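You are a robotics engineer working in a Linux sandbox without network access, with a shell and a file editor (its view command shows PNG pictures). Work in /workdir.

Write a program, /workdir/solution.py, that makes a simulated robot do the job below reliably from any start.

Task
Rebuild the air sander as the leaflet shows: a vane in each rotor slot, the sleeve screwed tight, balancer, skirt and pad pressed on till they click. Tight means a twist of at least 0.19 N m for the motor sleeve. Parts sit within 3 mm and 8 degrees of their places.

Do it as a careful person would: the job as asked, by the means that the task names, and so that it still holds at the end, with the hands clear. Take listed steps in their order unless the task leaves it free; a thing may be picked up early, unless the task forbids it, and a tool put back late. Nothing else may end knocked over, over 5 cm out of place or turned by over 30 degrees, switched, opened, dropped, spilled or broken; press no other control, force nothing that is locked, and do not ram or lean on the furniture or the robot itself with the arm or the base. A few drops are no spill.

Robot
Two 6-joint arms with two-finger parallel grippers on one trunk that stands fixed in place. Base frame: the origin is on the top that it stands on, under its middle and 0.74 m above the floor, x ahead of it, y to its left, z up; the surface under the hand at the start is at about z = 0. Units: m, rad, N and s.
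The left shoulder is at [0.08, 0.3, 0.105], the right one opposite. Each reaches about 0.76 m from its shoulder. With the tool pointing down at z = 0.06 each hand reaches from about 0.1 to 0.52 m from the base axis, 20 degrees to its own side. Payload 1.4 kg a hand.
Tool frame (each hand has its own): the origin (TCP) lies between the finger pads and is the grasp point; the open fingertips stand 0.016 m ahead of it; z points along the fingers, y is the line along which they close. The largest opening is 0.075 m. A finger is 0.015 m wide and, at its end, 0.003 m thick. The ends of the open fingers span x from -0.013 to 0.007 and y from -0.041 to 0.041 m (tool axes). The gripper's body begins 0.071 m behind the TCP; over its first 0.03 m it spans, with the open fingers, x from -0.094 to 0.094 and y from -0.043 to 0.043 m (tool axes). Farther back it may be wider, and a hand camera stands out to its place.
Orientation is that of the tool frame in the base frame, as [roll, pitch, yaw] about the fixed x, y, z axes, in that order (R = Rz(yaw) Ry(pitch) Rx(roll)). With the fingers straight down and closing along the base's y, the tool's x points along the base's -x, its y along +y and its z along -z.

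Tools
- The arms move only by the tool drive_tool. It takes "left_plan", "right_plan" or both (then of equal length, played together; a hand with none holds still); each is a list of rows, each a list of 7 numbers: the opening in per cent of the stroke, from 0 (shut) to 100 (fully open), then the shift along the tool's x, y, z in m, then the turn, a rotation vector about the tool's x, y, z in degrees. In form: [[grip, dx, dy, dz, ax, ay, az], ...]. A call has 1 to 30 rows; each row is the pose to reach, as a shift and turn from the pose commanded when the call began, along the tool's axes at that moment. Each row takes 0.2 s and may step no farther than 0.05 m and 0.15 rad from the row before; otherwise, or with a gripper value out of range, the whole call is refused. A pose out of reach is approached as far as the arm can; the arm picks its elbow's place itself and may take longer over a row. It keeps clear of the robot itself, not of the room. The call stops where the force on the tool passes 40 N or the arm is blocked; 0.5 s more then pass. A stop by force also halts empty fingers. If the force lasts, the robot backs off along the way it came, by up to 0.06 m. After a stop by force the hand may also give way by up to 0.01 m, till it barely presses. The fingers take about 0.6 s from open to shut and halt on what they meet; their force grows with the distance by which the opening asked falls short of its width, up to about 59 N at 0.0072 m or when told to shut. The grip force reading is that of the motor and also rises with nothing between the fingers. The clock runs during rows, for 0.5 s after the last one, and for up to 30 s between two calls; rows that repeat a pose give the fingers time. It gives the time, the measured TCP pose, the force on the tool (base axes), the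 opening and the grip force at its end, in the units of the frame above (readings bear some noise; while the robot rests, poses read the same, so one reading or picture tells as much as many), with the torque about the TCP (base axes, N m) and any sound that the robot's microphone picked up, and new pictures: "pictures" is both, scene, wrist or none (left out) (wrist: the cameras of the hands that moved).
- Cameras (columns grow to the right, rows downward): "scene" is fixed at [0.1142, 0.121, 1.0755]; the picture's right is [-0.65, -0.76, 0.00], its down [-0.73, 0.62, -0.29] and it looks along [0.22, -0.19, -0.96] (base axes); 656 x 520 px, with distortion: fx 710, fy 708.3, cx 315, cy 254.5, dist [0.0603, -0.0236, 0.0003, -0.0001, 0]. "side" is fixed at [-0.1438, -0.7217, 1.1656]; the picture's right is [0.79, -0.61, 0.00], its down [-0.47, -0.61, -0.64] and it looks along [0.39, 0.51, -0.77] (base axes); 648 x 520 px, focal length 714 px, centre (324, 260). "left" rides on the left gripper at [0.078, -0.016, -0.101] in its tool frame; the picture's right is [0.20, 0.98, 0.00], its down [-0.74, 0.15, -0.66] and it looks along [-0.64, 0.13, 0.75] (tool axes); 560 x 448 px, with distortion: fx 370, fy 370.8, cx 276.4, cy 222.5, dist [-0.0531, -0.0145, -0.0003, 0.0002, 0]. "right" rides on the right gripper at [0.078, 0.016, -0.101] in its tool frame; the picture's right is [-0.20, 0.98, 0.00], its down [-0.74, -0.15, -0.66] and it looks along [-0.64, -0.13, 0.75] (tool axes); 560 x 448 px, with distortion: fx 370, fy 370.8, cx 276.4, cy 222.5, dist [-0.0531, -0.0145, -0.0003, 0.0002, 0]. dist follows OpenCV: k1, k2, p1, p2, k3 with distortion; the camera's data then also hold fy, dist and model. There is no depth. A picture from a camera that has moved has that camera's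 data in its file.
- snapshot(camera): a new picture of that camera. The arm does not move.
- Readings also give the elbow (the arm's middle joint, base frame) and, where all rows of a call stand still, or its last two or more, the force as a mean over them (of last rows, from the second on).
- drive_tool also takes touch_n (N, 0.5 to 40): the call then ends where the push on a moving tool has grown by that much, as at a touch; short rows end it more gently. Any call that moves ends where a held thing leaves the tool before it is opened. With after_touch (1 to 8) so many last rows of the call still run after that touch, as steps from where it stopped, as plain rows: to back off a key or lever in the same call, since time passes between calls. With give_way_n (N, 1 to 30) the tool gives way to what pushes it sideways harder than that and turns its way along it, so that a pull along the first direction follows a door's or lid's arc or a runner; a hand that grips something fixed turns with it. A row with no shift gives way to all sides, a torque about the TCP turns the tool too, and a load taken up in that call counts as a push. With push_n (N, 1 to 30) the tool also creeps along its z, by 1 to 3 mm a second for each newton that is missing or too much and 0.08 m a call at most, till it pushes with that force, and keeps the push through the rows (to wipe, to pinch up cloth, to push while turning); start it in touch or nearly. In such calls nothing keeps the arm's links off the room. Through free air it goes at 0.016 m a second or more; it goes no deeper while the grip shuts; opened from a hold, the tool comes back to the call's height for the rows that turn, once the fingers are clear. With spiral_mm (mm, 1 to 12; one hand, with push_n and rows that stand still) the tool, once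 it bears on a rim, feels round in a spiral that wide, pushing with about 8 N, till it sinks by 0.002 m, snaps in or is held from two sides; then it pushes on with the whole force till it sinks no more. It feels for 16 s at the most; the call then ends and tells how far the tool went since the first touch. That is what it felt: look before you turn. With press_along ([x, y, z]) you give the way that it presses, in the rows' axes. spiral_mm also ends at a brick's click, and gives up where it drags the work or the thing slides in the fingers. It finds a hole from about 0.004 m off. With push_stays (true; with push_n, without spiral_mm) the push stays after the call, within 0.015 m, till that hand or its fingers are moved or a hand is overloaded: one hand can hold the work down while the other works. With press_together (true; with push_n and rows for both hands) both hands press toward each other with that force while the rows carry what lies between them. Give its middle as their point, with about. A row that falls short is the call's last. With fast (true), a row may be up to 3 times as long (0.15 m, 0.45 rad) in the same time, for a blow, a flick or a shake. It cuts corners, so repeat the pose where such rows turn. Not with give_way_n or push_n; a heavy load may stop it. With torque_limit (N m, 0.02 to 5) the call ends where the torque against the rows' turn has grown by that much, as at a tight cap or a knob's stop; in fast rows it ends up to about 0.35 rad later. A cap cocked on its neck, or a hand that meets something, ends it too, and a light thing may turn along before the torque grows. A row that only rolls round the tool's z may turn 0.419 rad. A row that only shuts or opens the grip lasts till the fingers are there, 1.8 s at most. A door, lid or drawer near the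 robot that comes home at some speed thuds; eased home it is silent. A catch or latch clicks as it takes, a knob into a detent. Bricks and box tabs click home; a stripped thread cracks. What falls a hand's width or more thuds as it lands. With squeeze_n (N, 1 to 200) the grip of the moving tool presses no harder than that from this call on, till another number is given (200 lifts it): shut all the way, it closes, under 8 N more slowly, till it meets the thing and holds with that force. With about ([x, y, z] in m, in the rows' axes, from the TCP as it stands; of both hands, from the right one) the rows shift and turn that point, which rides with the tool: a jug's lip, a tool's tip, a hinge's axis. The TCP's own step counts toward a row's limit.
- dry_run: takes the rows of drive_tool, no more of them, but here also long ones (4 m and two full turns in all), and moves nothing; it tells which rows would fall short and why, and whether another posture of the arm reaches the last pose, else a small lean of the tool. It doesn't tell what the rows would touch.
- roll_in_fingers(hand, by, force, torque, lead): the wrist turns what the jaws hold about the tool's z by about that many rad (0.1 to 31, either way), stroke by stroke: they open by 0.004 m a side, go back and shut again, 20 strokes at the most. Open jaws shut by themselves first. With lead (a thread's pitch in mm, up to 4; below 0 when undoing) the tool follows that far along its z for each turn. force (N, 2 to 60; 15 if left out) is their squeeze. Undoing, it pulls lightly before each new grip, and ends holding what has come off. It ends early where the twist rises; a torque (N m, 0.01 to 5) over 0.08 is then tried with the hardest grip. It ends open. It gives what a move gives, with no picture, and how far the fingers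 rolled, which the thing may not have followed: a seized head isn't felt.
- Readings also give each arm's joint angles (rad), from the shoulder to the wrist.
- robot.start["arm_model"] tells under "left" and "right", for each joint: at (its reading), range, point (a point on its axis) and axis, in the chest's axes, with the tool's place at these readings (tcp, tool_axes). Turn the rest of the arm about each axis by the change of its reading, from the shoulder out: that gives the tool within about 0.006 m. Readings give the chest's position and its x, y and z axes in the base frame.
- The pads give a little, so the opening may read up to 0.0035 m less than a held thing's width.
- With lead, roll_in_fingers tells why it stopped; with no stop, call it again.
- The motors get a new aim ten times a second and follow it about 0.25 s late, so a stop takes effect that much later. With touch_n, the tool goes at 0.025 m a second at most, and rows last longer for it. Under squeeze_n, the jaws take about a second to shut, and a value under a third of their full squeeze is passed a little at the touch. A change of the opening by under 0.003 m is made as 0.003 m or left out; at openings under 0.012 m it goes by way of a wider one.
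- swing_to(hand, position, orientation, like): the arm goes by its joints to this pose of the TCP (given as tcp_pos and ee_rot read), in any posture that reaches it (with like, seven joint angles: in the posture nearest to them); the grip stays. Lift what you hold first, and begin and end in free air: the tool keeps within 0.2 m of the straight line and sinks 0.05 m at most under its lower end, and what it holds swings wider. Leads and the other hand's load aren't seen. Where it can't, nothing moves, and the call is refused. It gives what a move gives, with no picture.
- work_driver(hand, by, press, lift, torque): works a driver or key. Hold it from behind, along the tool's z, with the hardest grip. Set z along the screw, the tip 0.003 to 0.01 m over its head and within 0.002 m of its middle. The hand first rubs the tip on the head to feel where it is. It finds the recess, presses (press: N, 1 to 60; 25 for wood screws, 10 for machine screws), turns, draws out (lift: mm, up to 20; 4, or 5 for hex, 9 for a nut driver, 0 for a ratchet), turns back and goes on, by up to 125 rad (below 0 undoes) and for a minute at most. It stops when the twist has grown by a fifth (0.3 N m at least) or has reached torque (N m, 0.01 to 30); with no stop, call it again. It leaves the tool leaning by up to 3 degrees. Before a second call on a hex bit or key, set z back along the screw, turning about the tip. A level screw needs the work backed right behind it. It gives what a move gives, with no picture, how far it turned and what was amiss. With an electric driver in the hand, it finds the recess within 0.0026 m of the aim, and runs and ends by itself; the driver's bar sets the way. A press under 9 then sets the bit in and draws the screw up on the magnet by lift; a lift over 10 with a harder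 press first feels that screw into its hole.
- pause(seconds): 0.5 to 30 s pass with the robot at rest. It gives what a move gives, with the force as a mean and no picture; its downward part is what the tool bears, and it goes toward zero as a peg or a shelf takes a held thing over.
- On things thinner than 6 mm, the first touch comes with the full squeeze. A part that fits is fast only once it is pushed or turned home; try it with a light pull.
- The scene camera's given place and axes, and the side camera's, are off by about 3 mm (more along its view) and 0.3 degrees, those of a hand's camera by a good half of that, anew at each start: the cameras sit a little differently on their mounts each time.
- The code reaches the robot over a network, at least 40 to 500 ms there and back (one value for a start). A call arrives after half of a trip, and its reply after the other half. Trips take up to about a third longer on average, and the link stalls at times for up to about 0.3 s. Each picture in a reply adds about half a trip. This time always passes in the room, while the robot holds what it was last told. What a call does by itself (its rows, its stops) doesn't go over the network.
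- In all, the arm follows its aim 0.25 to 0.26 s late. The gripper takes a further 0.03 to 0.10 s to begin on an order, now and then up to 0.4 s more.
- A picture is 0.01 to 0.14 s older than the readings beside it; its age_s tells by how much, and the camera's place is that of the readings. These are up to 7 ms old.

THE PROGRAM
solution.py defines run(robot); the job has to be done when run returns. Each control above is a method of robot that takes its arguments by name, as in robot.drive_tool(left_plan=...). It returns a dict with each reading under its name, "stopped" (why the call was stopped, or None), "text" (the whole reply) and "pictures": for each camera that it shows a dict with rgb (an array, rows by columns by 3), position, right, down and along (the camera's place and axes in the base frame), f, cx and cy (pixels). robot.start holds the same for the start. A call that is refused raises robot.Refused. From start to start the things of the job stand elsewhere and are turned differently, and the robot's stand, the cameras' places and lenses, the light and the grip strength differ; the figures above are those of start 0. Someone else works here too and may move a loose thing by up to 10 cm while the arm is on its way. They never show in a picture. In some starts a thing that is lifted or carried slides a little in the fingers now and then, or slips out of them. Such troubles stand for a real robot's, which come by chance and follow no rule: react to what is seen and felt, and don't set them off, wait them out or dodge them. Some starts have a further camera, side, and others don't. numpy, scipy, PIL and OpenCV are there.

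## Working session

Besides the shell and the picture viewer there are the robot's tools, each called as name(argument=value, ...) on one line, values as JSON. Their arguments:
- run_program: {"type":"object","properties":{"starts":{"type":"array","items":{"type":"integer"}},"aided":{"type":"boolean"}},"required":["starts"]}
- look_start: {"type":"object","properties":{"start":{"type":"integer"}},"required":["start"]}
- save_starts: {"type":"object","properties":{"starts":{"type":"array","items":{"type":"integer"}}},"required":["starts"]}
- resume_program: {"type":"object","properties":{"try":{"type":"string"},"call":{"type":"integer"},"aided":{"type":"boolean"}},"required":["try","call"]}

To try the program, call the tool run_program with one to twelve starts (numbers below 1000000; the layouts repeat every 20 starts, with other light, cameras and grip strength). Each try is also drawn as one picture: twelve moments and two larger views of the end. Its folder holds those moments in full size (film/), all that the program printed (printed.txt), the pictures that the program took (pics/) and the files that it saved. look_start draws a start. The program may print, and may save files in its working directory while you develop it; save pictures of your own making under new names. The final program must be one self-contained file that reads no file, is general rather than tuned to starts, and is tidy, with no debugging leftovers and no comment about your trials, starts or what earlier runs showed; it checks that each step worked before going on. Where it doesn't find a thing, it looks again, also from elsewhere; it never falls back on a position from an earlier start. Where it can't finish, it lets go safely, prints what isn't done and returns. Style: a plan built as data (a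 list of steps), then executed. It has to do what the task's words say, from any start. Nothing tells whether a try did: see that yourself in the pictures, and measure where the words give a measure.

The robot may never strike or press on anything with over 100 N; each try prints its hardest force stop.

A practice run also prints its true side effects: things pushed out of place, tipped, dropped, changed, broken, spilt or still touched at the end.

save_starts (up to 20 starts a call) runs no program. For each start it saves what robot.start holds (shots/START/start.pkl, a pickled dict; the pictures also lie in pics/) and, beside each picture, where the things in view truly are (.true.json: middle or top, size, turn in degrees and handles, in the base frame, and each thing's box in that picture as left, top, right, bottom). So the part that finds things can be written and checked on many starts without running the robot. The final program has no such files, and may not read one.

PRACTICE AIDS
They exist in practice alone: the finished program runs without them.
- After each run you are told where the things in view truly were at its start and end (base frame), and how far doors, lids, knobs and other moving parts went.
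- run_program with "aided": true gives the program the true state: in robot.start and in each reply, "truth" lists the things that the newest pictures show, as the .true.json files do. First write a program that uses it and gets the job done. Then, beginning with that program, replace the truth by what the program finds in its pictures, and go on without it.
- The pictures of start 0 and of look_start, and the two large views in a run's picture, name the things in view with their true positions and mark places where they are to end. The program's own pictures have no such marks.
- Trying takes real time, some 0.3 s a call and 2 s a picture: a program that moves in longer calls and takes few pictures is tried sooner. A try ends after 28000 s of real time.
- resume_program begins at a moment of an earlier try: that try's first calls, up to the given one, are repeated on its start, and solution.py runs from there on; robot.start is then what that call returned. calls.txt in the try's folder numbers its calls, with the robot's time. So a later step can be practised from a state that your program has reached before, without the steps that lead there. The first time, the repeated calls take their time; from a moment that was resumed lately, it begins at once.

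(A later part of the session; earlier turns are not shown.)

```bash
cd /workdir && cat src/c_models.py src/d_chain.py
```

```text
# ---------------------------------------------------------------- the hand, the work station and the parts

MOUNT = {"left": pose(rot(np.radians([-34.35, -27.92, 74.68])), [0.0775, -0.0157, -0.1012]),
         "right": pose(rot(np.radians([-29.48, -36.2, 96.83])), [0.0775, 0.0157, -0.1013])}
STROKE = 0.075


@functools.lru_cache(128)
def fingers(gap, grown=0.0):
    """The two fingers in the tool frame, for an opening in mm."""
    def section(side, z, back, inner, outer):
        return [(x, side * (gap / 2 + y), z) for x, y in ((8.4, inner), (8.4, outer), (back, inner), (back, inner + 1))]

    def lengthwise(a, b):
        return abs(a[2] - b[2]) > 5

    solids = []
    for side in (1, -1):
        tip, knee = section(side, 11.2, -4.4, -1.2, 1.65), section(side, -14.9, -26.9, -0.05, 6.25)
        waist, root = section(side, -43.4, -51.6, 1.2, 18.1), section(side, -70, -75, 2.4, 29)
        solids += [Block(tip + knee, 1.5, grown=grown, use=lambda a, b: lengthwise(a, b) or min(a[2], b[2]) > 0),
                   Block(knee + waist, 2.5, grown=grown, use=lengthwise), Block(waist + root, 8, grown=grown, use=unseen)]
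    return solids


TIP, JAW_FRONT, JAW_BACK = 16.3 * MM, 8.2 * MM, -8 * MM


@functools.lru_cache(128)
def jaws(gap, grown=0.0):
    """The room that the two fingers take up in the tool frame, for an opening in mm."""
    def section(side, z, back, outer):
        return [(x, side * (gap / 2 + y), z) for x, y in ((8.3, 0), (8.3, outer), (back, 0), (back, min(outer, 3)))]

    solids = []
    for side in (1, -1):
        tip, knee, root = section(side, 16.3, -8, 3.3), section(side, -15, -27, 7), section(side, -70, -75, 29)
        solids += [Block(tip + knee, 4, grown=grown, use=unseen), Block(knee + root, 8, grown=grown, use=unseen)]
    return solids


PALM = [box(-60, 22, -72, 72, -110, -68, step=15, use=unseen), box(-94, 12, -72, 72, -110, -62, step=15, use=unseen)]
WRIST = [box(-88, 0, -44, 44, -215, -110, step=15, use=unseen), box(0, 104, -42, 42, -150, -104, step=15, use=unseen),
         box(70, 104, -42, 42, -110, -86, step=15, use=unseen)]

BOARD_TOP = 0.012
ALONG_HANDLE = pose(rot([np.pi / 2, 0, 0]), [0, 0, 0.0519])
STATION = [
    box(-155, 165, -365, 355, 0, 12, step=12, use=lambda a, b: min(a[2], b[2]) > 0),
    box(-65, 65, -90, 70, 14.4, 25.2),
    Lathe([(0, 25, "-"), (31, 25, "-"), (31, 45, "-"), (30.5, 52), (29.8, 57), (29.1, 62), (26, 66, "-"), (22, 67.5, "-"), (0, 67.5, "-")]),
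    Lathe([(0, 67.5, "-"), (23.55, 67.9), (23.55, 79.4), (22.85, 80.1), (21.5, 80.1, "-"), (20.5, 79, "-"), (20.5, 74, "-"), (0, 74, "-")]),
    Lathe([(31, 25, "-"), (38, 25, "-"), (38, 48, "-"), (31, 48, "-")]),
    Lathe([(0, 20, "-"), (11.6, 20, "-"), (11.6, 40), (11.6, 66), (0, 66, "-")], ALONG_HANDLE),
    Lathe([(0, 66, "-"), (5.85, 66), (5.85, 94), (0, 94, "-")], ALONG_HANDLE),
    box(38, 70, -14, 14, 36, 49, use=unseen),
    box(10, 60, 130, 180, 12, 23.6, creases=True),
    box(93.4, 117.5, 121.5, 318, 12, 18.4, step=6, creases=True)]
ROOM = [box(-900, 900, -1200, 1200, -50, 0, step=999, use=unseen),
        Block([(x, y, z) for x, z in ((168, 0), (420, 0), (420, 275), (345, 275)) for y in (-330, 330)], 999, use=unseen)]

SLOTS = 5
SLOT_PITCH = 2 * np.pi / SLOTS


def sector(inner, outer, z0, z1, **options):
    """A slice of a disc with the given (radius, angle) corners inside and outside."""
    return Block([(r * np.cos(a), r * np.sin(a), z) for r, a in inner + outer for z in (z0, z1)], 1.5, True, **options)


def rotor_solids():
    def shows(a, b):
        return a[2] == b[2] or abs(wrap(np.arctan2(a[1], a[0]), SLOT_PITCH)) < 0.2

    half = np.arcsin(1.95 / 14)
    lobes = [sector([(3.3, a + SLOT_PITCH / 2)], [(14, a + b) for b in np.linspace(half, SLOT_PITCH - half, 5)], 10, 30, use=shows)
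             for a in np.arange(SLOTS) * SLOT_PITCH]
    return lobes + [Lathe([(0, 0, "-"), (3.3, 0), (4.1, 0.8), (4.1, 10, "-"), (5, 10, "-"), (5, 30), (5, 55.1, "c"), (4.1, 56), (0, 56, "-")])]


def balancer_solids():
    def shows(a, b):
        return abs(a[1] + b[1]) > 1

    weight = sector([], [(16.5, np.pi + a) for a in np.linspace(-1.11, 1.11, 5)], 0, 12, use=shows)
    return [Lathe([(5, 0, "-"), (10, 0), (10, 10.6, "c"), (8.6, 12), (0, 12, "-"), (0, 9, "-"), (5, 9, "-")]), weight,
            Lathe([(0, 12, "-"), (5, 12), (5, 19, "c"), (4, 20), (0, 20, "-")], shift(PIN))]


PIN = 0.002
SHAPES = {
    "rear plate": [Lathe([(0, 0, "-"), (19.8, 0), (19.8, 14.7, "c"), (16.8, 14.7, "-"), (16.8, 17, "c"), (5.3, 17), (4.5, 16.2), (4.5, 6, "-"), (0, 6, "-")])],
    "rotor": rotor_solids(),
    "cylinder": [Lathe([(17.1, 0), (19.9, 0), (19.9, 21.8, "c"), (17.1, 21.8, "c")])],
    "vane": [box(-5, 5, -1.5, 1.5, 0, 20, step=1.0)],
    "front plate": [Lathe([(5.4, 0), (19.9, 0), (19.9, 10.6, "c"), (6.3, 10.7), (5.4, 9.8)])],
    "sleeve": [Lathe([(23.6, 0, "-"), (27.45, 0), (27.45, 48.3, "c"), (24.5, 48.3, "-"), (24.5, 54.8), (11.8, 54.8, "c"), (11.8, 52, "-"), (23.6, 52, "-")])],
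    "balancer": balancer_solids(),
    "skirt": [Lathe([(24.9, 0), (28.55, 0), (28.55, 17.5, "c"), (24.9, 17.5, "c")])],
    "pad": [Lathe([(5, 0, "-"), (17.8, 0), (17.8, 11.5, "-"), (25.15, 11.5), (25.15, 21.8, "c"), (0, 21.8, "-"), (0, 8, "-"), (5, 8, "-")])]}


# ---------------------------------------------------------------- arms

JOINTS = [0, 1, 3, 4, 5, 6]


class Chain:
    """The kinematics of one arm as its motors read. Works on single postures and on stacks of them."""

    def __init__(self, start, hand):
        model = start["arm_model"][hand]
        chest = pose(np.array(start["chest axes"]).T, start["chest position"])
        self.at, self.range = np.array(model["at"])[JOINTS], np.array(model["range"])[JOINTS]
        self.point = apply(chest, np.array(model["point"])[JOINTS])
        self.axis = np.array([unit(chest[:3, :3] @ model["axis"][j]) for j in JOINTS])
        u, _, v = np.linalg.svd(np.array(model["tool_axes"]).T)
        self.tool = chest @ pose(u @ v, model["tcp"])
        self.screws = np.zeros((6, 4, 4))
        for screw, axis, point in zip(self.screws, self.axis, self.point):
            screw[:3, :3], screw[:3, 3] = skew(axis), np.cross(point, axis)

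    def links(self, q):
        """The tool's pose, and a point and the direction of each joint's axis."""
        angle = (np.asarray(q) - self.at)[..., None, None]
        steps = np.eye(4) + np.sin(angle) * self.screws + (1 - np.cos(angle)) * (self.screws @ self.screws)
        T, points, axes = np.eye(4), [], []
        for i in range(6):
            T = T @ steps[..., i, :, :]
            points.append(T[..., :3, :3] @ self.point[i] + T[..., :3, 3])
            axes.append(T[..., :3, :3] @ self.axis[i])
        return T @ self.tool, np.stack(points, -2), np.stack(axes, -2)

    def forward(self, q):
        return self.links(q)[0]

    def jacobian(self, q, point=None):
        T, points, axes = self.links(q)
        point = T[..., None, :3, 3] if point is None else point
        return T, np.concatenate([np.cross(axes, point - points), axes], -1).swapaxes(-1, -2)

    def inverse(self, goal, q=None):
        """The joint angles for a tool pose, and how far they stay inside their ranges (negative: no such posture)."""
        if q is None:
            q = np.tile(self.at, goal.shape[:-2] + (1,))
            to, now = goal[..., :2, 3] - self.point[0, :2], self.tool[:2, 3] - self.point[0, :2]
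            q[..., 0] += (np.arctan2(to[..., 1], to[..., 0]) - np.arctan2(now[1], now[0])) * self.axis[0, 2]
            twist = self.forward(q)[..., :3, :3].swapaxes(-1, -2) @ goal[..., :3, :3]
            spin = np.arctan2(twist[..., 1, 0] - twist[..., 0, 1], twist[..., 0, 0] + twist[..., 1, 1])
            q[..., 5] += spin * np.sign(self.axis[5] @ self.tool[:3, 2])
        q = q + np.zeros(goal.shape[:-2] + (6,))
        for _ in range(25):
            T, J = self.jacobian(q)
            error = np.concatenate([goal[..., :3, 3] - T[..., :3, 3], rotvec(goal[..., :3, :3] @ T[..., :3, :3].swapaxes(-1, -2))], -1)
            miss = np.abs(error).max(-1)
            if miss.max() < 1e-6:
                break
            Jt = J.swapaxes(-1, -2)
            step = np.linalg.solve(Jt @ J + 1e-5 * np.eye(6), Jt @ error[..., None])[..., 0]
            q = q + step / np.maximum(1, np.abs(step).max(-1, keepdims=True) / 0.4)
        middle = self.range.mean(1)
        q = middle + wrap(q - middle)
        return q, np.where(miss < 1e-4, self.margin(q), -9.0)

    def margin(self, q):
        return np.minimum(q - self.range[:, 0], self.range[:, 1] - q).min(-1)
```

```bash
cd /workdir && cat src/e_arm.py
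```

```text
STIFFNESS = np.array([80.0, 80, 80, 5, 5, 5])
LAG = np.array([[7.5, 16, 13, 17, 14.5, 16], [-7.5, -19, -19, -17, -14.5, -16]]) * 1e-3
SLACK = np.array([3, 1, 1, 1, 2, 1]) * 1e-3
JITTER = np.array([3.5, 2.5, 2.5, 2.2, 2.2, 2.2]) * 1e-3
ROW_SHIFT, ROW_TURN, ROWS = 0.047, 0.14, 30


class Failed(Exception):
    """A step, or one try at it, did not work."""


class Arm:
    """One arm: what its motors aim at, how they lag, and what the pictures have shown of its true pose."""

    def __init__(self, cell, hand):
        self.cell, self.hand, self.chain = cell, hand, Chain(cell.robot.start, hand)
        self.side = 1 if hand == "left" else -1
        self.q = self.aim = None
        self.lag, self.slack, self.driven = LAG.copy(), np.zeros(6), np.zeros(6)
        self.base, self.tip, self.local, self.mount = np.eye(4), np.eye(4), np.eye(4), MOUNT[hand]
        self.offset, self.play = np.zeros(6), -np.array([3, 0, 0, 0, 2, 1]) * 1e-3
        self.cov = np.diag(np.r_[[0.02] * 6, [0.003] * 6, [0.005] * 3, [0.05] * 3, [0.005] * 3, [0.01] * 3] ** 2)
        self.opening, self.gap, self.load, self.hold, self.weight = STROKE, STROKE, None, None, 0.0

    def read(self, reply):
        R = Rotation.from_euler("xyz", reply[self.hand + "_ee_rot"]).as_matrix()
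        q, _ = self.chain.inverse(pose(R, reply[self.hand + "_tcp_pos"]), np.array(reply[self.hand + "_joint angles"])[JOINTS])
        if self.q is not None:
            step = q - self.q
            real = (np.abs(step) > 0.004) | (self.driven * step > 0.001)
            self.slack = np.clip(self.slack + step * real / SLACK, -1, 1)
        self.driven = np.zeros(6)
        self.q, self.gap = q, max(reply[self.hand + "_finger_gap"], 0.0)

    # Where the tool truly is, in the station's frame.

    def model(self, q):
        return self.base @ self.chain.forward(q + self.offset + self.play * self.slack) @ self.tip

    def pose(self, q=None):
        return self.local @ self.model(self.q if q is None else q)

    def posture(self, T, near=None):
        """The joint readings at which the tool has a pose, and their margin to the joints' ends."""
        extra = self.offset + self.play * self.slack
        q, margin = self.chain.inverse(inv(self.local @ self.base) @ T @ inv(self.tip), None if near is None else near + extra)
        return q - extra, np.where((margin > -9) & self.unfolded(q), self.chain.margin(q - extra), -9.0)

    def jacobian(self, point, q=None):
        q = self.q if q is None else q
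        _, J = self.chain.jacobian(q + self.offset, apply(inv(self.base), point))
        return np.kron(np.eye(2), self.base[:3, :3]) @ J

    @property
    def foot(self):
        return apply(self.base, self.chain.point[0])

    def heading(self, point):
        return np.arctan2(*(point - self.foot)[1::-1])

    def camera(self):
        """The camera's pose by the model, its covariance, and how it changes with the model's numbers."""
        T = self.model(self.q)
        eye = apply(T, self.mount[:3, 3])
        J, lever = self.jacobian(eye), [np.block([[np.eye(3), -skew(eye - p)], [np.zeros((3, 3)), np.eye(3)]]) for p in (T[:3, 3], self.foot)]
        slopes = np.hstack([J, J * self.slack, lever[0] @ np.kron(np.eye(2), T[:3, :3]), lever[1]])
        return T @ self.mount, slopes @ self.cov @ slopes.T + spread_of(0.6 * MM, 0.0025), slopes

    def learn(self, seen, cov):
        """Takes in the camera's pose as a picture shows it."""
        T, prior, slopes = self.camera()
        gain = self.cov @ slopes.T @ np.linalg.inv(prior)
        change = gain @ twist_to(seen, T, T[:3, 3])
        self.cov = self.cov - gain @ (prior - cov) @ gain.T
        self.offset, self.play = self.offset + change[:6], self.play + change[6:12]
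        self.tip = self.tip @ pose(rot(change[15:18]), change[12:15])
        self.base = moved(self.base, change[18:], self.foot)
        self.local = seen @ inv(self.model(self.q) @ self.mount)

    # What the arm takes up.

    def bodies(self, q=None, gap=None, grown=0.0):
        return [(jaws(round((self.gap if gap is None else gap) / MM), grown) + PALM + WRIST, self.pose(q))]

    def limbs(self, q=None):
        """Points along the arm from the elbow to the palm."""
        q = self.q if q is None else q
        T, points, _ = self.chain.links(q + self.offset)
        line = apply(self.base, np.r_[points[2:5], [apply(T, [-0.03, 0, -0.13])]])
        return np.concatenate([np.linspace(a, b, 5) for a, b in zip(line, line[1:])])

    def unfolded(self, q):
        """Whether the hand and its camera keep away from the arm's own base and from the trunk."""
        T = self.chain.forward(q)
        points = (T[..., None, :3, :3] @ np.array([[0.088, 0, -0.11], [0, 0, 0]])[..., None])[..., :2, 0] + T[..., None, :2, 3]
        return (np.linalg.norm(points - self.chain.point[0, :2], axis=-1).min(-1) > 0.105) & (np.linalg.norm(points, axis=-1).min(-1) > 0.12)

    # Moving.

    def send(self, aims, leeway=0.12, **options):
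        """Has the motors aim at these postures one row after another."""
        steps = [self.aim]
        for aim in np.clip(aims, *self.chain.range.T):
            a, b = self.chain.forward(np.array([steps[-1], aim]))
            size = max(np.linalg.norm(b[:3, 3] - a[:3, 3]) / ROW_SHIFT, np.linalg.norm(rotvec(a[:3, :3].T @ b[:3, :3])) / ROW_TURN)
            steps += list(np.linspace(steps[-1], aim, 2 if size < 1 else int(size * 1.1) + 2)[1:])
        for first in range(1, len(steps), ROWS):
            chunk = np.array(steps[first:first + ROWS])
            rows = inv(self.chain.forward(self.aim)) @ self.chain.forward(chunk)
            plan = np.c_[np.full(len(rows), self.opening / STROKE * 100), rows[:, :3, 3], rotvec(rows[:, :3, :3]) / DEG]
            reply = self.cell.call("drive_tool", pictures="none", **{self.hand + "_plan": plan.tolist()}, **options)
            self.aim = chunk[-1]
            if reply["stopped"] or np.abs(self.aim - self.q).max() > leeway:
                self.swing(self.q)
                raise Failed(f"the {self.hand} arm was stopped: {reply['stopped'] or 'it fell short'}")

    def swing(self, q):
        T = self.chain.forward(q)
        self.cell.call("swing_to", hand=self.hand, position=T[:3, 3].tolist(), orientation=Rotation.from_matrix(T[:3, :3]).as_euler("xyz").tolist())
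        self.aim = q

    def follow(self, path, wait=2, preload=0.0, free=True):
        """Moves through the postures, aiming ahead of each joint by its friction. preload adds to the aim."""
        path, start = np.array(path), self.q
        aims, way = [], np.zeros(6)
        for step, q, extra in zip(np.diff(np.r_[[start], path], axis=0), path, np.zeros(path.shape) + preload):
            way = np.where(np.abs(step) > 1e-4, np.sign(step), way)
            aims.append(q + self.lead(way) + self.bearing(q) + extra)
        self.driven = way
        self.send(aims + aims[-1:] * wait, 0.12 if free else 0.6)
        wanted, went = path[-1] - start, self.q - start
        if free and np.abs(wanted).max() < 0.08:
            gain = np.where(went * way < 0.001, 0.8, 0.3) * (wanted * way > 0.001)
            self.lag += gain * np.clip(wanted - went, -0.005, 0.005) * [way > 0, way < 0]
            self.lag = np.clip(self.lag, LAG - 0.012, LAG + 0.012)
        dbg.moved(self, wanted, went, free)  #D

    def lead(self, way):
        """How far the aim has to lead each joint for it to move this way, or to rest."""
        return np.choose(np.sign(way).astype(int) + 1, [self.lag[1], self.lag.mean(0), self.lag[0]])

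    def bearing(self, q):
        """How far the aim has to lead for the arm to bear its load."""
        return self.push(self.pose(q)[:3, 3], UP * self.weight, q=q) if self.weight else 0.0

    def push(self, point, force, torque=(0, 0, 0), q=None):
        """How far the aim has to lead for the tool to give a force and a torque at a point."""
        return np.r_[force, torque] @ self.jacobian(point, q) / STIFFNESS

    def line(self, goal, step=0.012, start=None):
        """The postures along a straight line to a pose."""
        T, near = self.pose(start), self.q if start is None else start
        twist = twist_to(goal, T, T[:3, 3])
        n = int(max(np.linalg.norm(twist[:3]) / step, np.linalg.norm(twist[3:]) / 0.1)) + 1
        path, margin = self.posture(np.array([moved(T, twist * (k + 1) / n, T[:3, 3]) for k in range(n)]), near)
        if margin.min() < -0.02:
            raise Failed(f"the {self.hand} arm cannot reach there")
        return path

    def slide(self, goal, step=0.012):
        self.follow(self.line(goal, step))

    def best_step(self, twist, point, weights):
        """The joint step for a small twist of a point. Each joint that moves adds jitter, so few are used."""
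        J, wanted = weights @ self.jacobian(point), weights @ twist
        best = wanted @ wanted, np.zeros(6)
        for choice in range(1, 64):
            used = [j for j in range(6) if choice >> j & 1]
            step = np.zeros(6)
            step[used] = np.linalg.solve(J[:, used].T @ J[:, used] + 30 * np.eye(len(used)), J[:, used].T @ wanted)
            cost = ((J @ step - wanted) ** 2).sum() + ((J[:, used] * JITTER[used]) ** 2).sum() * 0.5
            if cost < best[0] and self.chain.margin(self.q + step) > 0:
                best = cost, step
        return best[1]

    def settle(self, goal, point, spread, tries=5):
        """Nudges the tool until it is at the goal within the spread, a covariance about the point."""
        weights = np.linalg.cholesky(np.linalg.inv(spread)).T
        for _ in range(tries):
            twist = twist_to(goal, self.pose(), point)
            step = self.best_step(twist, point, weights)
            if np.linalg.norm(weights @ twist) < 1 or not step.any():
                break
            self.follow([self.q + step])

    def set_opening(self, opening, squeeze=None):
        self.opening = opening
        self.send([self.q + self.lag.mean(0) + self.bearing(self.q)] * 2, 0.6, **({} if squeeze is None else {"squeeze_n": squeeze}))
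```

```bash
cd /workdir && cat src/f_cell.py
```

```text
# ---------------------------------------------------------------- the cell: looking and getting about

class Part:
    """A part of the sander and what is known of it."""

    def __init__(self, kind):
        self.kind, self.solids = kind, SHAPES[kind]
        self.height = max(s.cloud[:, 2].max() for s in self.solids)
        self.T, self.seated = None, False

    def middle(self, T=None):
        return apply(self.T if T is None else T, [0, 0, self.height / 2])

    def find(self, views, T, prior, others, tries=3):
        """The part's best fit in the pictures, near a pose."""
        views = [view.red for view in views] if self.kind == "vane" else views
        fit = locate(views, self.solids, T, prior, self.middle(T), others, tries)
        dbg.fitted(self, views, fit, T, others)  #D
        return fit


class Cell:
    """The robot, the station and the parts. Poses are in the station's frame: on the table under the sander's axis."""

    def __init__(self, robot):
        self.robot = robot
        self.arms = [Arm(self, hand) for hand in HANDS]
        self.parts = [Part(kind) for kind in SHAPES for _ in range(SLOTS if kind == "vane" else 1)]
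        self.sounds = []
        for arm in self.arms:
            arm.read(robot.start)

    def call(self, name, **arguments):
        try:
            reply = getattr(self.robot, name)(**arguments)
        except self.robot.Refused as refusal:
            raise Failed(f"{name} was refused: {refusal}") from None
        dbg.called(self, name, arguments, reply)  #D
        if "time" in reply:
            for arm in self.arms:
                arm.read(reply)
        return reply

    def other(self, arm):
        return self.arms[arm is self.arms[0]]

    def part(self, kind):
        return next(part for part in self.parts if part.kind == kind)

    def things(self, *leave_out):
        """The parts that rest somewhere, as bodies."""
        held = [arm.load for arm in self.arms]
        return [(p.solids, p.T) for p in self.parts if p.T is not None and p not in held and p not in leave_out]

    def carried(self, *leave_out):
        return [(arm.load.solids, arm.pose() @ arm.hold) for arm in self.arms if arm.load and arm.load not in leave_out]

    def obstacles(self, *leave_out):
        return [(STATION + ROOM, np.eye(4))] + self.things(*leave_out)

    # Looking.

    def find_mount(self, arm, picture):
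        """Corrects the camera's place on the hand from the fingers in its picture."""
        view = View(picture)
        view.T, view.screens = MOUNT[arm.hand], [(PALM, np.eye(4))]
        fit = locate([view], fingers(round(arm.gap / MM, 1)), np.eye(4), spread_of(1.7 * MM, 0.003), view.eye)
        arm.mount = inv(fit.T) @ MOUNT[arm.hand]

    def look(self, arm):
        """A picture from the hand, with the camera's pose taken from the station in it."""
        view = View(self.call("snapshot", camera=arm.hand)["pictures"][arm.hand])
        own, hands = fingers(round(arm.gap / MM * 2) / 2, 0.7) + PALM, self.other(arm).bodies(grown=2.0)
        for _ in range(3):
            view.T, prior, _ = arm.camera()
            view.screens = [(own, view.T @ inv(arm.mount))] + hands
            fit = locate([view], STATION, np.eye(4), prior, view.eye, self.things() + self.carried(), tries=2)
            rough = np.trace(prior[3:, 3:]) > 0.02 ** 2
            if fit.quality < 0.42 or fit.count < (150 if rough else 40):
                arm.local = np.eye(4)
                break
            arm.learn(inv(fit.T) @ view.T, fit.cov + (prior * 0.02 if rough else 0))
            if not rough:
                break
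        view.T, view.screens = arm.pose() @ arm.mount, [(own, arm.pose())] + hands
        dbg.looked(self, arm, view, fit, prior)  #D
        return view

    def viewpoint(self, arm, point, distance, elevation, beside=()):
        """A free posture from which the hand's camera sees a point, also while the other arm is at the postures beside."""
        choices = list(itertools.product((0, 0.3, -0.3, 0.6, -0.6, 0.9, -0.9), (0, 0.15, -0.15, -0.3, -0.45), (0, 0.025, 0.05, 0.08), (0.12, 0.3, -0.05)))
        choices.sort(key=lambda c: abs(c[0]) * 0.7 + abs(c[1]) * 2 + c[2] * 12 + abs(c[3] - 0.12))
        poses = []
        for swerve, steeper, farther, below in choices:
            heading, angle = arm.heading(point) + swerve, elevation + steeper
            R = tool_axes(heading, 0.86 - angle + below)
            eye = point + (distance + farther) * (UP * np.sin(angle) - toward(heading) * np.cos(angle))
            poses.append(pose(R, eye - R @ (arm.mount[:3, 3] * [1, 0, 1])))
        for q, margin in zip(*arm.posture(np.array(poses))):
            if margin > 0.04 and self.room_for(arm, q, self.obstacles(), 0.016) >= 0.016 and all(self.apart(arm, q, b) > 0.01 for b in beside):
                return q
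        raise Failed(f"the {arm.hand} camera cannot get a view")

    # Getting about.

    def room_for(self, arm, q, bodies, enough, gap=None):
        """How far the hand and its load stay from the bodies at a posture."""
        (solids, T), = arm.bodies(q, gap)
        room = clearance(solids, T, bodies, enough)
        return clearance(arm.load.solids, T @ arm.hold, bodies, room) if arm.load else room

    def apart(self, arm, q, other_q=None):
        """How much room is left between the arms beyond what the robot keeps by itself."""
        other = self.other(arm)
        limbs = np.linalg.norm(arm.limbs(q)[:, None] - other.limbs(other_q), axis=2).min() - 0.12
        return min(limbs, clearance(*arm.bodies(q)[0], other.bodies(other_q), 0.05) - 0.02)

    def raised(self, arm, q, level):
        """The posture lifted by shoulder and elbow until the tool is at least at a level."""
        q, rise = q.copy(), max(level - arm.pose(q)[2, 3], 0)
        for _ in range(4):
            q[1:3] += np.linalg.lstsq(arm.jacobian(arm.pose(q)[:3, 3], q)[:3, 1:3], UP * rise / 4, rcond=None)[0]
        return np.clip(q, *(arm.chain.range + [0.02, -0.02]).T) if rise else q

    def between(self, arm, a, b, step):
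        size = max(np.linalg.norm(arm.pose(a)[:3, 3] - arm.pose(b)[:3, 3]), np.abs(b - a).max() * 0.28)
        return list(np.linspace(a, b, int(size / step) + 2)[1:]) if size > 0 else []

    def way(self, arm, goal, alone=False):
        """The corners of a way to a posture that keeps clear of everything, or None."""
        bodies, ends = self.obstacles(), [arm.q, goal]
        rooms = [self.room_for(arm, q, bodies, 0.015) - 0.001 for q in ends]
        places = [arm.pose(q)[:3, 3] for q in ends]
        closest = min(0, self.apart(arm, arm.q) - 0.002)

        def free(q):
            place = arm.pose(q)[:3, 3]
            wanted = min(0.014, *[room + 0.12 * max(np.linalg.norm(place - p) + min(room, 0) * 3, 0) for room, p in zip(rooms, places)])
            return (self.room_for(arm, q, bodies, max(wanted, 0)) >= wanted and arm.limbs(q)[:, 2].min() > 0.09
                    and (alone or self.apart(arm, q) >= closest) and (arm.unfolded(q) or not arm.unfolded(arm.q)))

        for level in (0.0, 0.07, 0.1, 0.13, 0.16, 0.19, 0.22, 0.26):
            corners = [arm.q] + [self.raised(arm, q, level) for q in ends] + [goal]
            if all(free(q) for a, b in zip(corners, corners[1:]) for q in self.between(arm, a, b, 0.011)):
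                return corners
        return None

    def travel(self, arm, goal):
        """Takes the arm to a posture. The other arm makes way if it has to."""
        corners = self.way(arm, goal)
        if corners is None and self.way(arm, goal, alone=True) is not None:
            other = self.other(arm)
            self.go(other, self.way(other, self.parking(other)))
            corners = self.way(arm, goal)
        self.go(arm, corners)

    def go(self, arm, corners):
        if corners is None:
            raise Failed(f"there is no free way for the {arm.hand} arm")
        legs = [self.between(arm, a, b, 0.035) for a, b in zip(corners, corners[1:])]
        path = [q for leg in legs for q in leg + leg[-1:]]
        if path:
            arm.follow(path, wait=1)

    def parking(self, arm):
        return arm.posture(pose(tool_axes(arm.side * 0.15, 0.45), arm.foot * [1, 1, 0] + [0.28, arm.side * 0.02, 0.2]))[0]
```

```bash
cd /workdir && cat src/g_hand.py; cat dev/dbg.py dev/xlib.py dev/x7.py dev/x8.py dev/mk
```

```text
# ---------------------------------------------------------------- picking and placing

# A part's width in the jaws, the height of the fingertips over its foot and how far ahead of its axis they take it (mm),
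# the usual lean of the tool (degrees) and the part's weight (N).
Grip = namedtuple("Grip", "width floor ahead lean weight")
GRIPS = {"rear plate": Grip(39.6, 6.8, 0, 22, 1.6), "rotor": Grip(10, 32, 0, 22, 0.9), "cylinder": Grip(39.8, 5, 0, 22, 0.55),
         "vane": Grip(3, 9, -4.6, 33, 0), "front plate": Grip(39.8, 1.8, 0, 22, 0.35), "sleeve": Grip(55, 26, 0, 30, 0.8),
         "balancer": Grip(10, 13, 0, 20, 0.3), "skirt": Grip(57, 2.5, 0, 20, 0.1), "pad": Grip(50.3, 9, 0, 20, 0.2)}
PAD_DEPTH, BACK_OFF = 6.3 * MM, 0.04
SPINS = np.arange(24) * np.pi / 12

Move = namedtuple("Move", "arm grasp goal")


class Lost(Failed):
    """A part is not where it was thought to be."""


def grasp(kind, azimuth, lean):
    """The tool's pose in a part's frame."""
    grip, R = GRIPS[kind], tool_axes(azimuth, lean)
    drop = PAD_DEPTH * np.cos(lean) + JAW_FRONT * abs(np.sin(lean))
    centre = toward(azimuth) * grip.ahead * MM + UP * (grip.floor * MM + drop) + [PIN * (kind == "balancer"), 0, 0]
    return pose(R, centre - R[:, 2] * (TIP - PAD_DEPTH))


def opening(kind, spare):
    return min(GRIPS[kind].width * MM + spare, STROKE)


def strain(arm, poses):
    """How awkward each of a stack of tool poses is for the arm; infinite if it is out of reach."""
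    flat = poses.reshape(-1, 4, 4)
    _, first, back = np.unique(flat.reshape(-1, 16).round(4) + 0.0, axis=0, return_index=True, return_inverse=True)
    q, margin = arm.posture(flat[first])
    cost = 0.3 * q[:, 5] ** 2 + (q[:, 4] - np.pi / 2) ** 2 + 5 * np.maximum(0.25 - margin, 0)
    cost += 3 * np.linalg.norm(flat[first, :2, 3] - arm.foot[:2], axis=1)
    return np.where(margin > 0.05, cost, np.inf)[back].reshape(poses.shape[:-2])


class Handler(Cell):
    """Picks parts up and puts them down."""

    def fits(self, arm, part, T, G, spare, apart):
        """Whether the open hand has room round a part, and on its way there."""
        solids = jaws(round(opening(part.kind, spare) / MM)) + PALM + WRIST
        fixed = [(STATION + ROOM, np.eye(4))] + [(p.solids, p.T) for p in self.parts if p.seated and p is not part]
        loose = self.things(part, *[p for p in self.parts if p.seated])
        poses = [T @ G @ shift(z=-back) for back in (0, BACK_OFF / 2, BACK_OFF)]
        return all(clearance(solids, P, fixed, 0.3 * MM) >= 0.3 * MM and clearance(solids, P, loose, apart) >= apart for P in poses)

    def plan(self, part, T, goals, above, arms=None):
        """The best move of a part from a pose to one of the goals, which it has to reach from so far above; or None."""
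        usual = GRIPS[part.kind].lean
        leans = usual + np.array([0, 4] if part.kind == "vane" else [0, 8, 16, -8, -16]) if tilt(T) < 0.7 else np.r_[-70:71:10]
        azimuths = (0, np.pi) if part.kind == "vane" or tilt(T) >= 0.7 else SPINS
        choices = list(itertools.product(azimuths, leans))
        grasps = np.array([grasp(part.kind, azimuth, lean * DEG) for azimuth, lean in choices])
        moves = []
        for arm in arms or self.arms:
            cost = np.maximum(strain(arm, T @ grasps), strain(arm, T @ grasps @ shift(z=-BACK_OFF)))
            cost += [abs(lean - usual) * 0.03 for _, lean in choices]
            some = np.flatnonzero(np.isfinite(cost))
            if len(some):
                there = np.array(goals)[None] @ grasps[some, None]
                cost = cost[some, None] + strain(arm, there) + strain(arm, shift(z=above) @ there)
                moves += [(cost[i, k], arm, some[i], k) for i, k in np.argwhere(np.isfinite(cost))]
        moves.sort(key=lambda move: move[0])
        for spare, apart in ((0.018, 4 * MM), (0.008, 1 * MM)):
            can_pick = functools.cache(lambda arm, i: self.fits(arm, part, T, grasps[i], spare, apart))
            for _, arm, i, k in moves:
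                if can_pick(arm, i) and self.fits(arm, part, goals[k], grasps[i], 0.009, 2 * MM):
                    return Move(arm, grasps[i], goals[k]), spare
        return None, 0

    def refresh(self, part, views, shifts, turns):
        """Corrects a resting part's pose from pictures."""
        others = self.obstacles(part) + self.carried()
        fit = part.find(views, part.T, spread_of(shifts, turns), others)
        if fit.quality < 0.33 or fit.count < 15:
            raise Lost(f"the {part.kind} is not to be seen where it was")
        part.T = fit.T
        return fit

    def measure(self, arm, views, loose=False):
        """Corrects how the load sits in the jaws."""
        part, tool = arm.load, arm.pose()
        others = self.obstacles() + self.carried(part)
        for wide in ((True,) if loose else (False, True)):
            shifts, turns = ([2.5, 0.7, 2.5], [0.012, 0.07, 0.012]) if wide else ([0.8, 0.5, 0.8], [0.008, 0.015, 0.008])
            fit = part.find(views, tool @ arm.hold, spread_of(np.array(shifts) * MM, turns, tool[:3, :3]), others)
            if fit.quality > (0.33 if wide else 0.45) and fit.count >= 15:
                arm.hold = inv(tool) @ fit.T
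                return fit
        raise Lost(f"the {part.kind} is not to be seen in the jaws")

    def take(self, arm, part, G, spare):
        """Shuts the jaws on a resting part."""
        arm.set_opening(opening(part.kind, spare))
        self.travel(arm, arm.posture(part.T @ G @ shift(z=-BACK_OFF))[0])
        slim = part.kind == "vane"
        self.refresh(part, [self.look(arm)], (1 if slim else 3) * MM, [0.02, 0.02, 0.04])
        arm.slide(shift(z=2 * MM) @ part.T @ G)
        for _ in range(3):
            self.refresh(part, [self.look(arm)], (0.6 if slim else 1.2) * MM, 0.012)
            goal = part.T @ G
            spread = spread_of(np.array([1.0, 1.0, 0.9]) * MM, 0.03)
            point = apply(goal, [0, 0, TIP])
            off = np.linalg.norm(twist_to(goal, arm.pose(), point)[:3])
            arm.settle(goal, point, spread)
            if off < 4 * MM:
                break
        arm.hold = inv(arm.pose()) @ part.T
        arm.hold[1, 3] = inv(G)[1, 3]
        arm.set_opening(0.0)
        dbg.say("shut", part.kind, arm.gap * 1e3, dbg.last[arm.hand + "_grip_force"])  #D
        arm.load = part
        if not -5 * MM < arm.gap - GRIPS[part.kind].width * MM < 2 * MM:
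            raise Lost(f"the jaws did not close on the {part.kind}")

    def lift(self, arm):
        arm.weight = GRIPS[arm.load.kind].weight
        arm.slide(shift(z=0.02) @ arm.pose())
        self.measure(arm, [self.look(arm)], loose=True)
        dbg.say("hold", arm.hold[:3, 3] * 1e3, "gap", arm.gap * 1e3)  #D

    def post_observer(self, arm, goal, above):
        """Puts the other hand where its camera watches the load go to the goal."""
        beside = [arm.posture(shift(z=z) @ goal @ inv(arm.hold))[0] for z in (0, above)]
        observer = self.other(arm)
        observer.opening = STROKE
        self.travel(observer, self.viewpoint(observer, goal[:3, 3] + UP * above / 2, 0.2, 0.5, beside))

    def both(self, arm):
        return [self.look(arm), self.look(self.other(arm))]

    def align(self, arm, goal, tolerance, spin):
        """Looks and nudges until the foot of the load is at the goal."""
        spread = spread_of([tolerance, tolerance, max(1.4 * MM, 2 * tolerance)], [0.025, 0.025, spin])
        for _ in range(7):
            self.measure(arm, self.both(arm))
            off = twist_to(goal, arm.pose() @ arm.hold, goal[:3, 3])
            dbg.say("align", off * 1e3)  #D
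            if off @ np.linalg.solve(spread, off) < 2.0:
                return
            arm.settle(goal @ inv(arm.hold), goal[:3, 3], spread * 0.6)

    def height(self, arm, goal):
        """How far the load is over the goal, by the motors."""
        return (arm.pose() @ arm.hold)[2, 3] - goal[2, 3]

    def sink(self, arm, depth):
        """Lowers the load by the shoulder alone, which keeps it on its line."""
        step = np.eye(6)[1] * -depth / arm.jacobian((arm.pose() @ arm.hold)[:3, 3])[2, 1]
        arm.follow(np.linspace(arm.q, arm.q + step, int(depth / (3 * MM)) + 2)[1:], free=False)

    def release(self, arm, spare=0.009):
        part = arm.load
        part.T = arm.pose() @ arm.hold
        arm.weight = 0.0
        arm.set_opening(opening(part.kind, spare))
        arm.load = None
        arm.slide(shift(z=0.008) @ arm.pose() @ shift(z=-0.025))


import pickle, time, os, base64
STD=('time','left_tcp','left_ee','left_ft','left_torque','left_finger','left_grip','left_joint','left_elbow','right_tcp','right_ee','right_ft','right_torque','right_finger','right_grip','right_joint','right_elbow','chest','left_mean','right_mean','left joints allow','right joints allow')
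ARMKEYS='aim lag slack base tip local mount offset play cov opening hold weight'.split()
class Dbg:
    def __init__(s): s.n=0; s.truth={}; s.t0=time.time(); s.log=[]; s.fits=[]; s.pic=0; s.sim=0; s.last=None; s.f=None; s.states={}; s.calls=[]
    def say(s,*a):
        if s.f is None: s.f=open('log.txt','w')
        print(f'[{s.n} {s.sim:.0f}s]',*[np.round(x,2) if isinstance(x,(np.ndarray,float)) else x for x in a],file=s.f,flush=True)
    def called(s,cell,name,k,r):
        s.n+=1; s.sim=r.get('time',s.sim)
        if 'time' in r: s.last=r; s.calls.append((s.n,name,k,{a:b for a,b in r.items() if a not in('pictures','truth')}))
        if 'truth' in r and name=='snapshot':
            s.truth={}
            for t in r['truth']: s.truth.setdefault(t['name'],[]).append(t)
        extra=[l for l in r['text'].split('\n') if not l.startswith(STD)] if name!='snapshot' else []
        if extra or r.get('stopped'): s.say('  !',name,r.get('stopped'),extra)
    def looked(s,cell,a,view,fit,prior):
        view.n=s.n; view.hand=a.hand
        s.say(f'  look {a.hand} q={fit.quality:.2f} n={fit.count} d=',twist_to(fit.T,np.eye(4),np.zeros(3)+[0,0,.08])*1e3)
        s.log.append(dict(n=s.n,hand=a.hand,T=view.T,tool=a.pose(),gap=a.gap,q=a.q,quality=fit.quality,truth=s.truth,other=(cell.other(a).pose(),cell.other(a).gap),
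            parts=[(p.kind,p.T,p.seated) for p in cell.parts],load=[(b.load.kind,b.pose()@b.hold) for b in cell.arms if b.load]))
    def moved(s,arm,wanted,went,free):
        if np.abs(wanted).max()<.08: s.say('      step',arm.hand[0],np.round(wanted*1e3).astype(int),np.round(went*1e3).astype(int))
    def fitted(s,part,views,fit,T,others):
        s.say(f'    fit {part.kind} q={fit.quality:.2f} n={fit.count} at',fit.T[:3,3]*1e3,'up',fit.T[:2,2]/DEG,'yaw %.1f'%(yaw(fit.T)/DEG),'d',twist_to(fit.T,T,part.middle(T))*1e3)
        s.fits.append(dict(n=s.n,kind=part.kind,views=[getattr(v,'n',0) for v in views],T=fit.T,T0=T,quality=fit.quality))
        for v in views: s.show(v,[(part.solids,fit.T)]+list(others),f'{part.kind} {fit.quality:.2f}',part.middle(fit.T),{'vane':.025,'sleeve':.055}.get(part.kind,.042))
    def show(s,view,things,tag,centre=None,half=.045,size=340):
        centre=things[0][1][:3,3] if centre is None else centre
        u=view.project(centre); r=int(np.clip(half*view.f[0]/np.linalg.norm(centre-view.eye),20,220)); h,w=view.rgb.shape[:2]
        x0=int(np.clip(u[0]-r,0,w-2*r)); y0=int(np.clip(u[1]-r,0,h-2*r)); f=size/(2*r)
        im=cv2.resize(view.rgb[y0:y0+2*r,x0:x0+2*r],(size,size),interpolation=cv2.INTER_CUBIC)
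        for i,(so,T) in enumerate(things):
            if i and np.linalg.norm(T[:2,3]-centre[:2])>.06: continue
            p,uv,n=view.outline(so,T,[t for j,t in enumerate(things) if j!=i])
            for u in uv:
                c=((u-[x0,y0]+.5)*f-.5)*16
                cv2.circle(im,(int(c[0]),int(c[1])),12 if i==0 else 9,[(0,255,0),(255,0,255),(0,255,255)][min(i,2)],-1,cv2.LINE_AA,4)
        im=im[::-1,::-1,::-1].copy(); cv2.putText(im,f'{getattr(view,"n",0)} {getattr(view,"hand","s")[0]} {tag}',(3,14),0,.5,(255,255,255),1,cv2.LINE_AA)
        s.pic+=1; cv2.imwrite(f'o_{s.n:04d}_{s.pic:04d}.jpg',im,[1,90])
    def mark(s,cell,tag):
        s.states[s.n]=dict(tag=tag,n=s.n,arms=[dict({k:copy.deepcopy(getattr(a,k)) for k in ARMKEYS},load=cell.parts.index(a.load) if a.load else None) for a in cell.arms],
            parts=[{k:copy.deepcopy(v) for k,v in vars(p).items() if k not in('solids','height')} for p in cell.parts],S=getattr(s,'S',None),start={k:v for k,v in {**cell.robot.start,**(s.last or {})}.items() if k not in('pictures','truth')})
        s.say('=== mark',s.n,tag,'real %.0f'%(time.time()-s.t0)); s.dump()
    def restore(s,cell,st):
        s.n=st['n']; s.S=st['S']; s.last=cell.robot.start
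        for a,d in zip(cell.arms,st['arms']):
            for k,v in d.items(): setattr(a,k,v)
            a.load=None if d['load'] is None else cell.parts[d['load']]
        for p,d in zip(cell.parts,st['parts']): vars(p).update(d)
    def dump(s):
        pickle.dump(s.log,open('log.pkl','wb')); pickle.dump(dict(states=s.states,fits=s.fits,calls=s.calls),open('more.pkl','wb'))
dbg=Dbg()
np.set_printoptions(precision=2,suppress=True,linewidth=200)
TRUE={'rear plate':'rear end plate','rotor':'rotor','cylinder':'motor cylinder','vane':'vane','front plate':'front end plate','sleeve':'motor sleeve','balancer':'balancer','skirt':'dust skirt','pad':'sanding pad'}
class Proxy:
    def __init__(s,robot,start): s._r=robot; s.start=start
    def __getattr__(s,k): return getattr(s._r,k)
def proxied(robot): return Proxy(robot,RESUME['start']) if RESUME else robot
def begin(cell):
    R=cell.robot; tr={}
    for t in R.start['truth']: tr.setdefault(t['name'],[]).append(t)
    c=tr['sander work board'][0]['centre']; S=shift(c[0]-.005,c[1]+.005); dbg.S=S
    for arm in cell.arms:
        arm.base=inv(S); cell.find_mount(arm,R.start['pictures'][arm.hand])
        arm.swing(cell.parking(arm))
    for arm in cell.arms:
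        h=arm.heading(np.zeros(3))
        for dh,lean,back,z in ((0,20,.05,.17),(.6,15,.03,.15),(-.6,30,.06,.14)):
            a=h+dh*arm.side; q,m=arm.posture(pose(tool_axes(a,lean*DEG),[-back*np.cos(a),-back*np.sin(a),z]))
            if m>0: cell.travel(arm,q); cell.look(arm)
            for k,v in dbg.truth.items(): tr[k]=v if len(v)>=len(tr.get(k,[])) else tr[k]
        cell.travel(arm,cell.parking(arm))
    cell.call('snapshot',camera='scene')
    for k,v in dbg.truth.items(): tr[k]=v if len(v)>=len(tr.get(k,[])) else tr[k]
    for p in cell.parts:
        if tr.get(TRUE[p.kind]):
            t=tr[TRUE[p.kind]].pop(); p.T=inv(S)@pose(rot([0,0,t['yaw']*DEG]),t['centre'])@shift(z=-p.height/2)
SEAT={'rear plate':(None,74,6.1,6.1),'rotor':('rear plate',7,10,10),'cylinder':('rear plate',14.7,2.3,48.3)}
def run(robot):
    cell=Handler(proxied(robot))
    try: go(cell)
    finally: dbg.dump(); print('real',time.time()-dbg.t0)
def go(cell):
    if RESUME: dbg.restore(cell,RESUME)
    else: begin(cell)
    for kind,(base,z,entry,clear) in SEAT.items():
        part=cell.part(kind)
        if part.seated: continue
        dbg.mark(cell,kind)
        seat=shift(*(cell.part(base).T[:3,3] if base else np.zeros(3))+UP*z*MM)
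        above=(clear+10)*MM
        move,spare=cell.plan(part,part.T,[seat@turn(z=a) for a in SPINS],above); arm,G,goal=move
        dbg.say('plan',arm.hand,'lean',np.arccos(-G[2,2])/DEG,arm.posture(part.T@G),arm.posture(goal@G))
        cell.pick(arm,part,G,spare)
        dbg.say('lag',(arm.aim-arm.q)*1e3,arm.lag*1e3,dbg.last[arm.hand+'_ft_force'])
        cell.post_observer(arm,goal,above)
        cell.travel(arm,arm.posture(shift(z=above)@goal@inv(arm.hold))[0])
        dbg.mark(cell,kind+' above')
        cell.align(arm,shift(z=above)@goal,1.2*MM,.3)
        hover=shift(z=(entry+2.5)*MM)@goal
        arm.slide(hover@inv(arm.hold),.006)
        cell.align(arm,hover,.35*MM,.3)
        cell.sink(arm,cell.height(arm,goal)+2*MM)
        dbg.say('sunk',twist_to(arm.pose()@arm.hold,goal,goal[:3,3])*1e3,(arm.aim-arm.q)*1e3)
        cell.measure(arm,cell.both(arm))
        cell.release(arm)
        cell.refresh(part,cell.both(arm),[1*MM,1*MM,2*MM],[.02,.02,.05]); part.seated=True
    dbg.mark(cell,'end')
def run(robot):
    cell=Handler(proxied(robot))
    try: go(cell)
    finally: dbg.dump(); print('real',time.time()-dbg.t0)
def level(T): return pose(rot([0,0,yaw(T)]),T[:3,3])
def spin(cell,part,by):
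    move,spare=cell.plan(part,part.T,[part.T@turn(z=by)],0); arm,G,goal=move
    cell.take(arm,part,G,spare); T=arm.pose(); c=part.T[:3,3]
    path,m=arm.posture(np.array([moved(T,np.r_[0,0,0,0,0,a],c) for a in np.linspace(0,by,int(abs(by)/.1)+2)[1:]]),arm.q)
    dbg.say('spin',arm.hand,by,m.min()); arm.follow(path,free=False); old=part.T; cell.release(arm)
    part.T=pose(rot([0,0,yaw(part.T)]),old[:3,3]); cell.refresh(part,[cell.look(arm)],.4*MM,[.01,.01,.1])
def go(cell):
    dbg.restore(cell,RESUME)
    for a in cell.arms: a.lag=LAG.copy()
    rotor=cell.part('rotor'); vanes=sorted([p for p in cell.parts if p.kind=='vane'],key=lambda p:p.T[1,3]); left=cell.arms[0]
    empty=list(range(5))
    for part in vanes:
        dbg.mark(cell,'vane')
        while True:
            rel=[turn(z=k*SLOT_PITCH)@shift(x=.011,z=.023)@turn(z=f) for k in empty for f in (0,np.pi)]
            goals=[level(rotor.T)@r for r in rel]
            move,spare=cell.plan(part,part.T,goals,.018)
            ideal=left.heading(np.zeros(3))+np.pi
            if move:
                i=[k for k,g in enumerate(goals) if g is move.goal][0]
                dev=wrap(ideal-yaw(rotor.T)-empty[i//2]*SLOT_PITCH); dbg.say('dev',dev)
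                if abs(dev)<1.3: break
            by=min([wrap(ideal-yaw(rotor.T)-k*SLOT_PITCH) for k in empty],key=abs)
            spin(cell,rotor,np.clip(by,-1.3,1.3))
        arm,G,goal=move; empty.pop(i//2); above=.018
        dbg.say('plan',arm.hand,'lean',np.arccos(-G[2,2])/DEG,arm.posture(part.T@G),arm.posture(goal@G))
        cell.take(arm,part,G,spare); cell.lift(arm)
        cell.post_observer(arm,goal,above)
        cell.travel(arm,arm.posture(shift(z=above)@goal@inv(arm.hold))[0])
        dbg.mark(cell,'vane above')
        views=cell.both(arm); cell.measure(arm,views); cell.refresh(rotor,views,.3*MM,[.005,.005,.04]); goal=level(rotor.T)@rel[i]
        hover=shift(z=.010)@goal
        arm.slide(hover@inv(arm.hold),.006)
        cell.align(arm,hover,.35*MM,.03)
        cell.sink(arm,cell.height(arm,goal))
        dbg.say('sunk',twist_to(arm.pose()@arm.hold,goal,goal[:3,3])*1e3,(arm.aim-arm.q)*1e3)
        cell.release(arm); part.T=shift(z=-.013)@goal; part.seated=True
        v=cell.both(arm); dbg.show(v[0],[(part.solids,part.T)]+cell.things(part),'done',part.middle()+UP*.01,.03)
    for kind,z,entry,clear in (('front plate',111,26,26),('sleeve',80,0,57)):
        part=cell.part(kind); dbg.mark(cell,kind); seat=shift(z=z*MM); above=(clear+10)*MM
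        move,spare=cell.plan(part,part.T,[seat@turn(z=a) for a in SPINS],above); arm,G,goal=move
        cell.take(arm,part,G,spare); cell.lift(arm)
        cell.post_observer(arm,goal,above)
        cell.travel(arm,arm.posture(shift(z=above)@goal@inv(arm.hold))[0])
        cell.align(arm,shift(z=above)@goal,1.2*MM,.3)
        hover=shift(z=(entry+3.5)*MM)@goal
        arm.slide(hover@inv(arm.hold),.006)
        cell.align(arm,hover,.4*MM,.3)
        dbg.mark(cell,kind+' hover')
        if kind=='sleeve': break
        cell.sink(arm,.009); dbg.say('sunk',twist_to(arm.pose()@arm.hold,goal,goal[:3,3])*1e3,(arm.aim-arm.q)*1e3)
        arm.follow(arm.line(shift(z=-cell.height(arm,goal)-.003)@arm.pose(),.004),free=False)
        dbg.say('sunk',twist_to(arm.pose()@arm.hold,goal,goal[:3,3])*1e3,(arm.aim-arm.q)*1e3)
        cell.measure(arm,cell.both(arm))
        cell.release(arm)
        cell.refresh(part,cell.both(arm),[1*MM,1*MM,2*MM],[.02,.02,.05]); part.seated=True
#!/bin/bash
# mk script.py [run start call]
cd /workdir; cat src/[a-z]_*.py dev/dbg.py > solution.py
if [ -n "$2" ]; then python3 - "$@" >> solution.py <<'F'
import sys,pickle,base64,glob
_,_,r,s,c=sys.argv; d=glob.glob(f'/workdir/runs/{int(r):03d}_start{s}*')[0]
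st=pickle.load(open(d+'/more.pkl','rb'))['states'][int(c)]
print('RESUME=pickle.loads(base64.b64decode(%r))'%base64.b64encode(pickle.dumps(st)))
F
else echo "RESUME=None" >> solution.py; fi
cat dev/xlib.py dev/$1 >> solution.py; python3 -m py_compile solution.py
```

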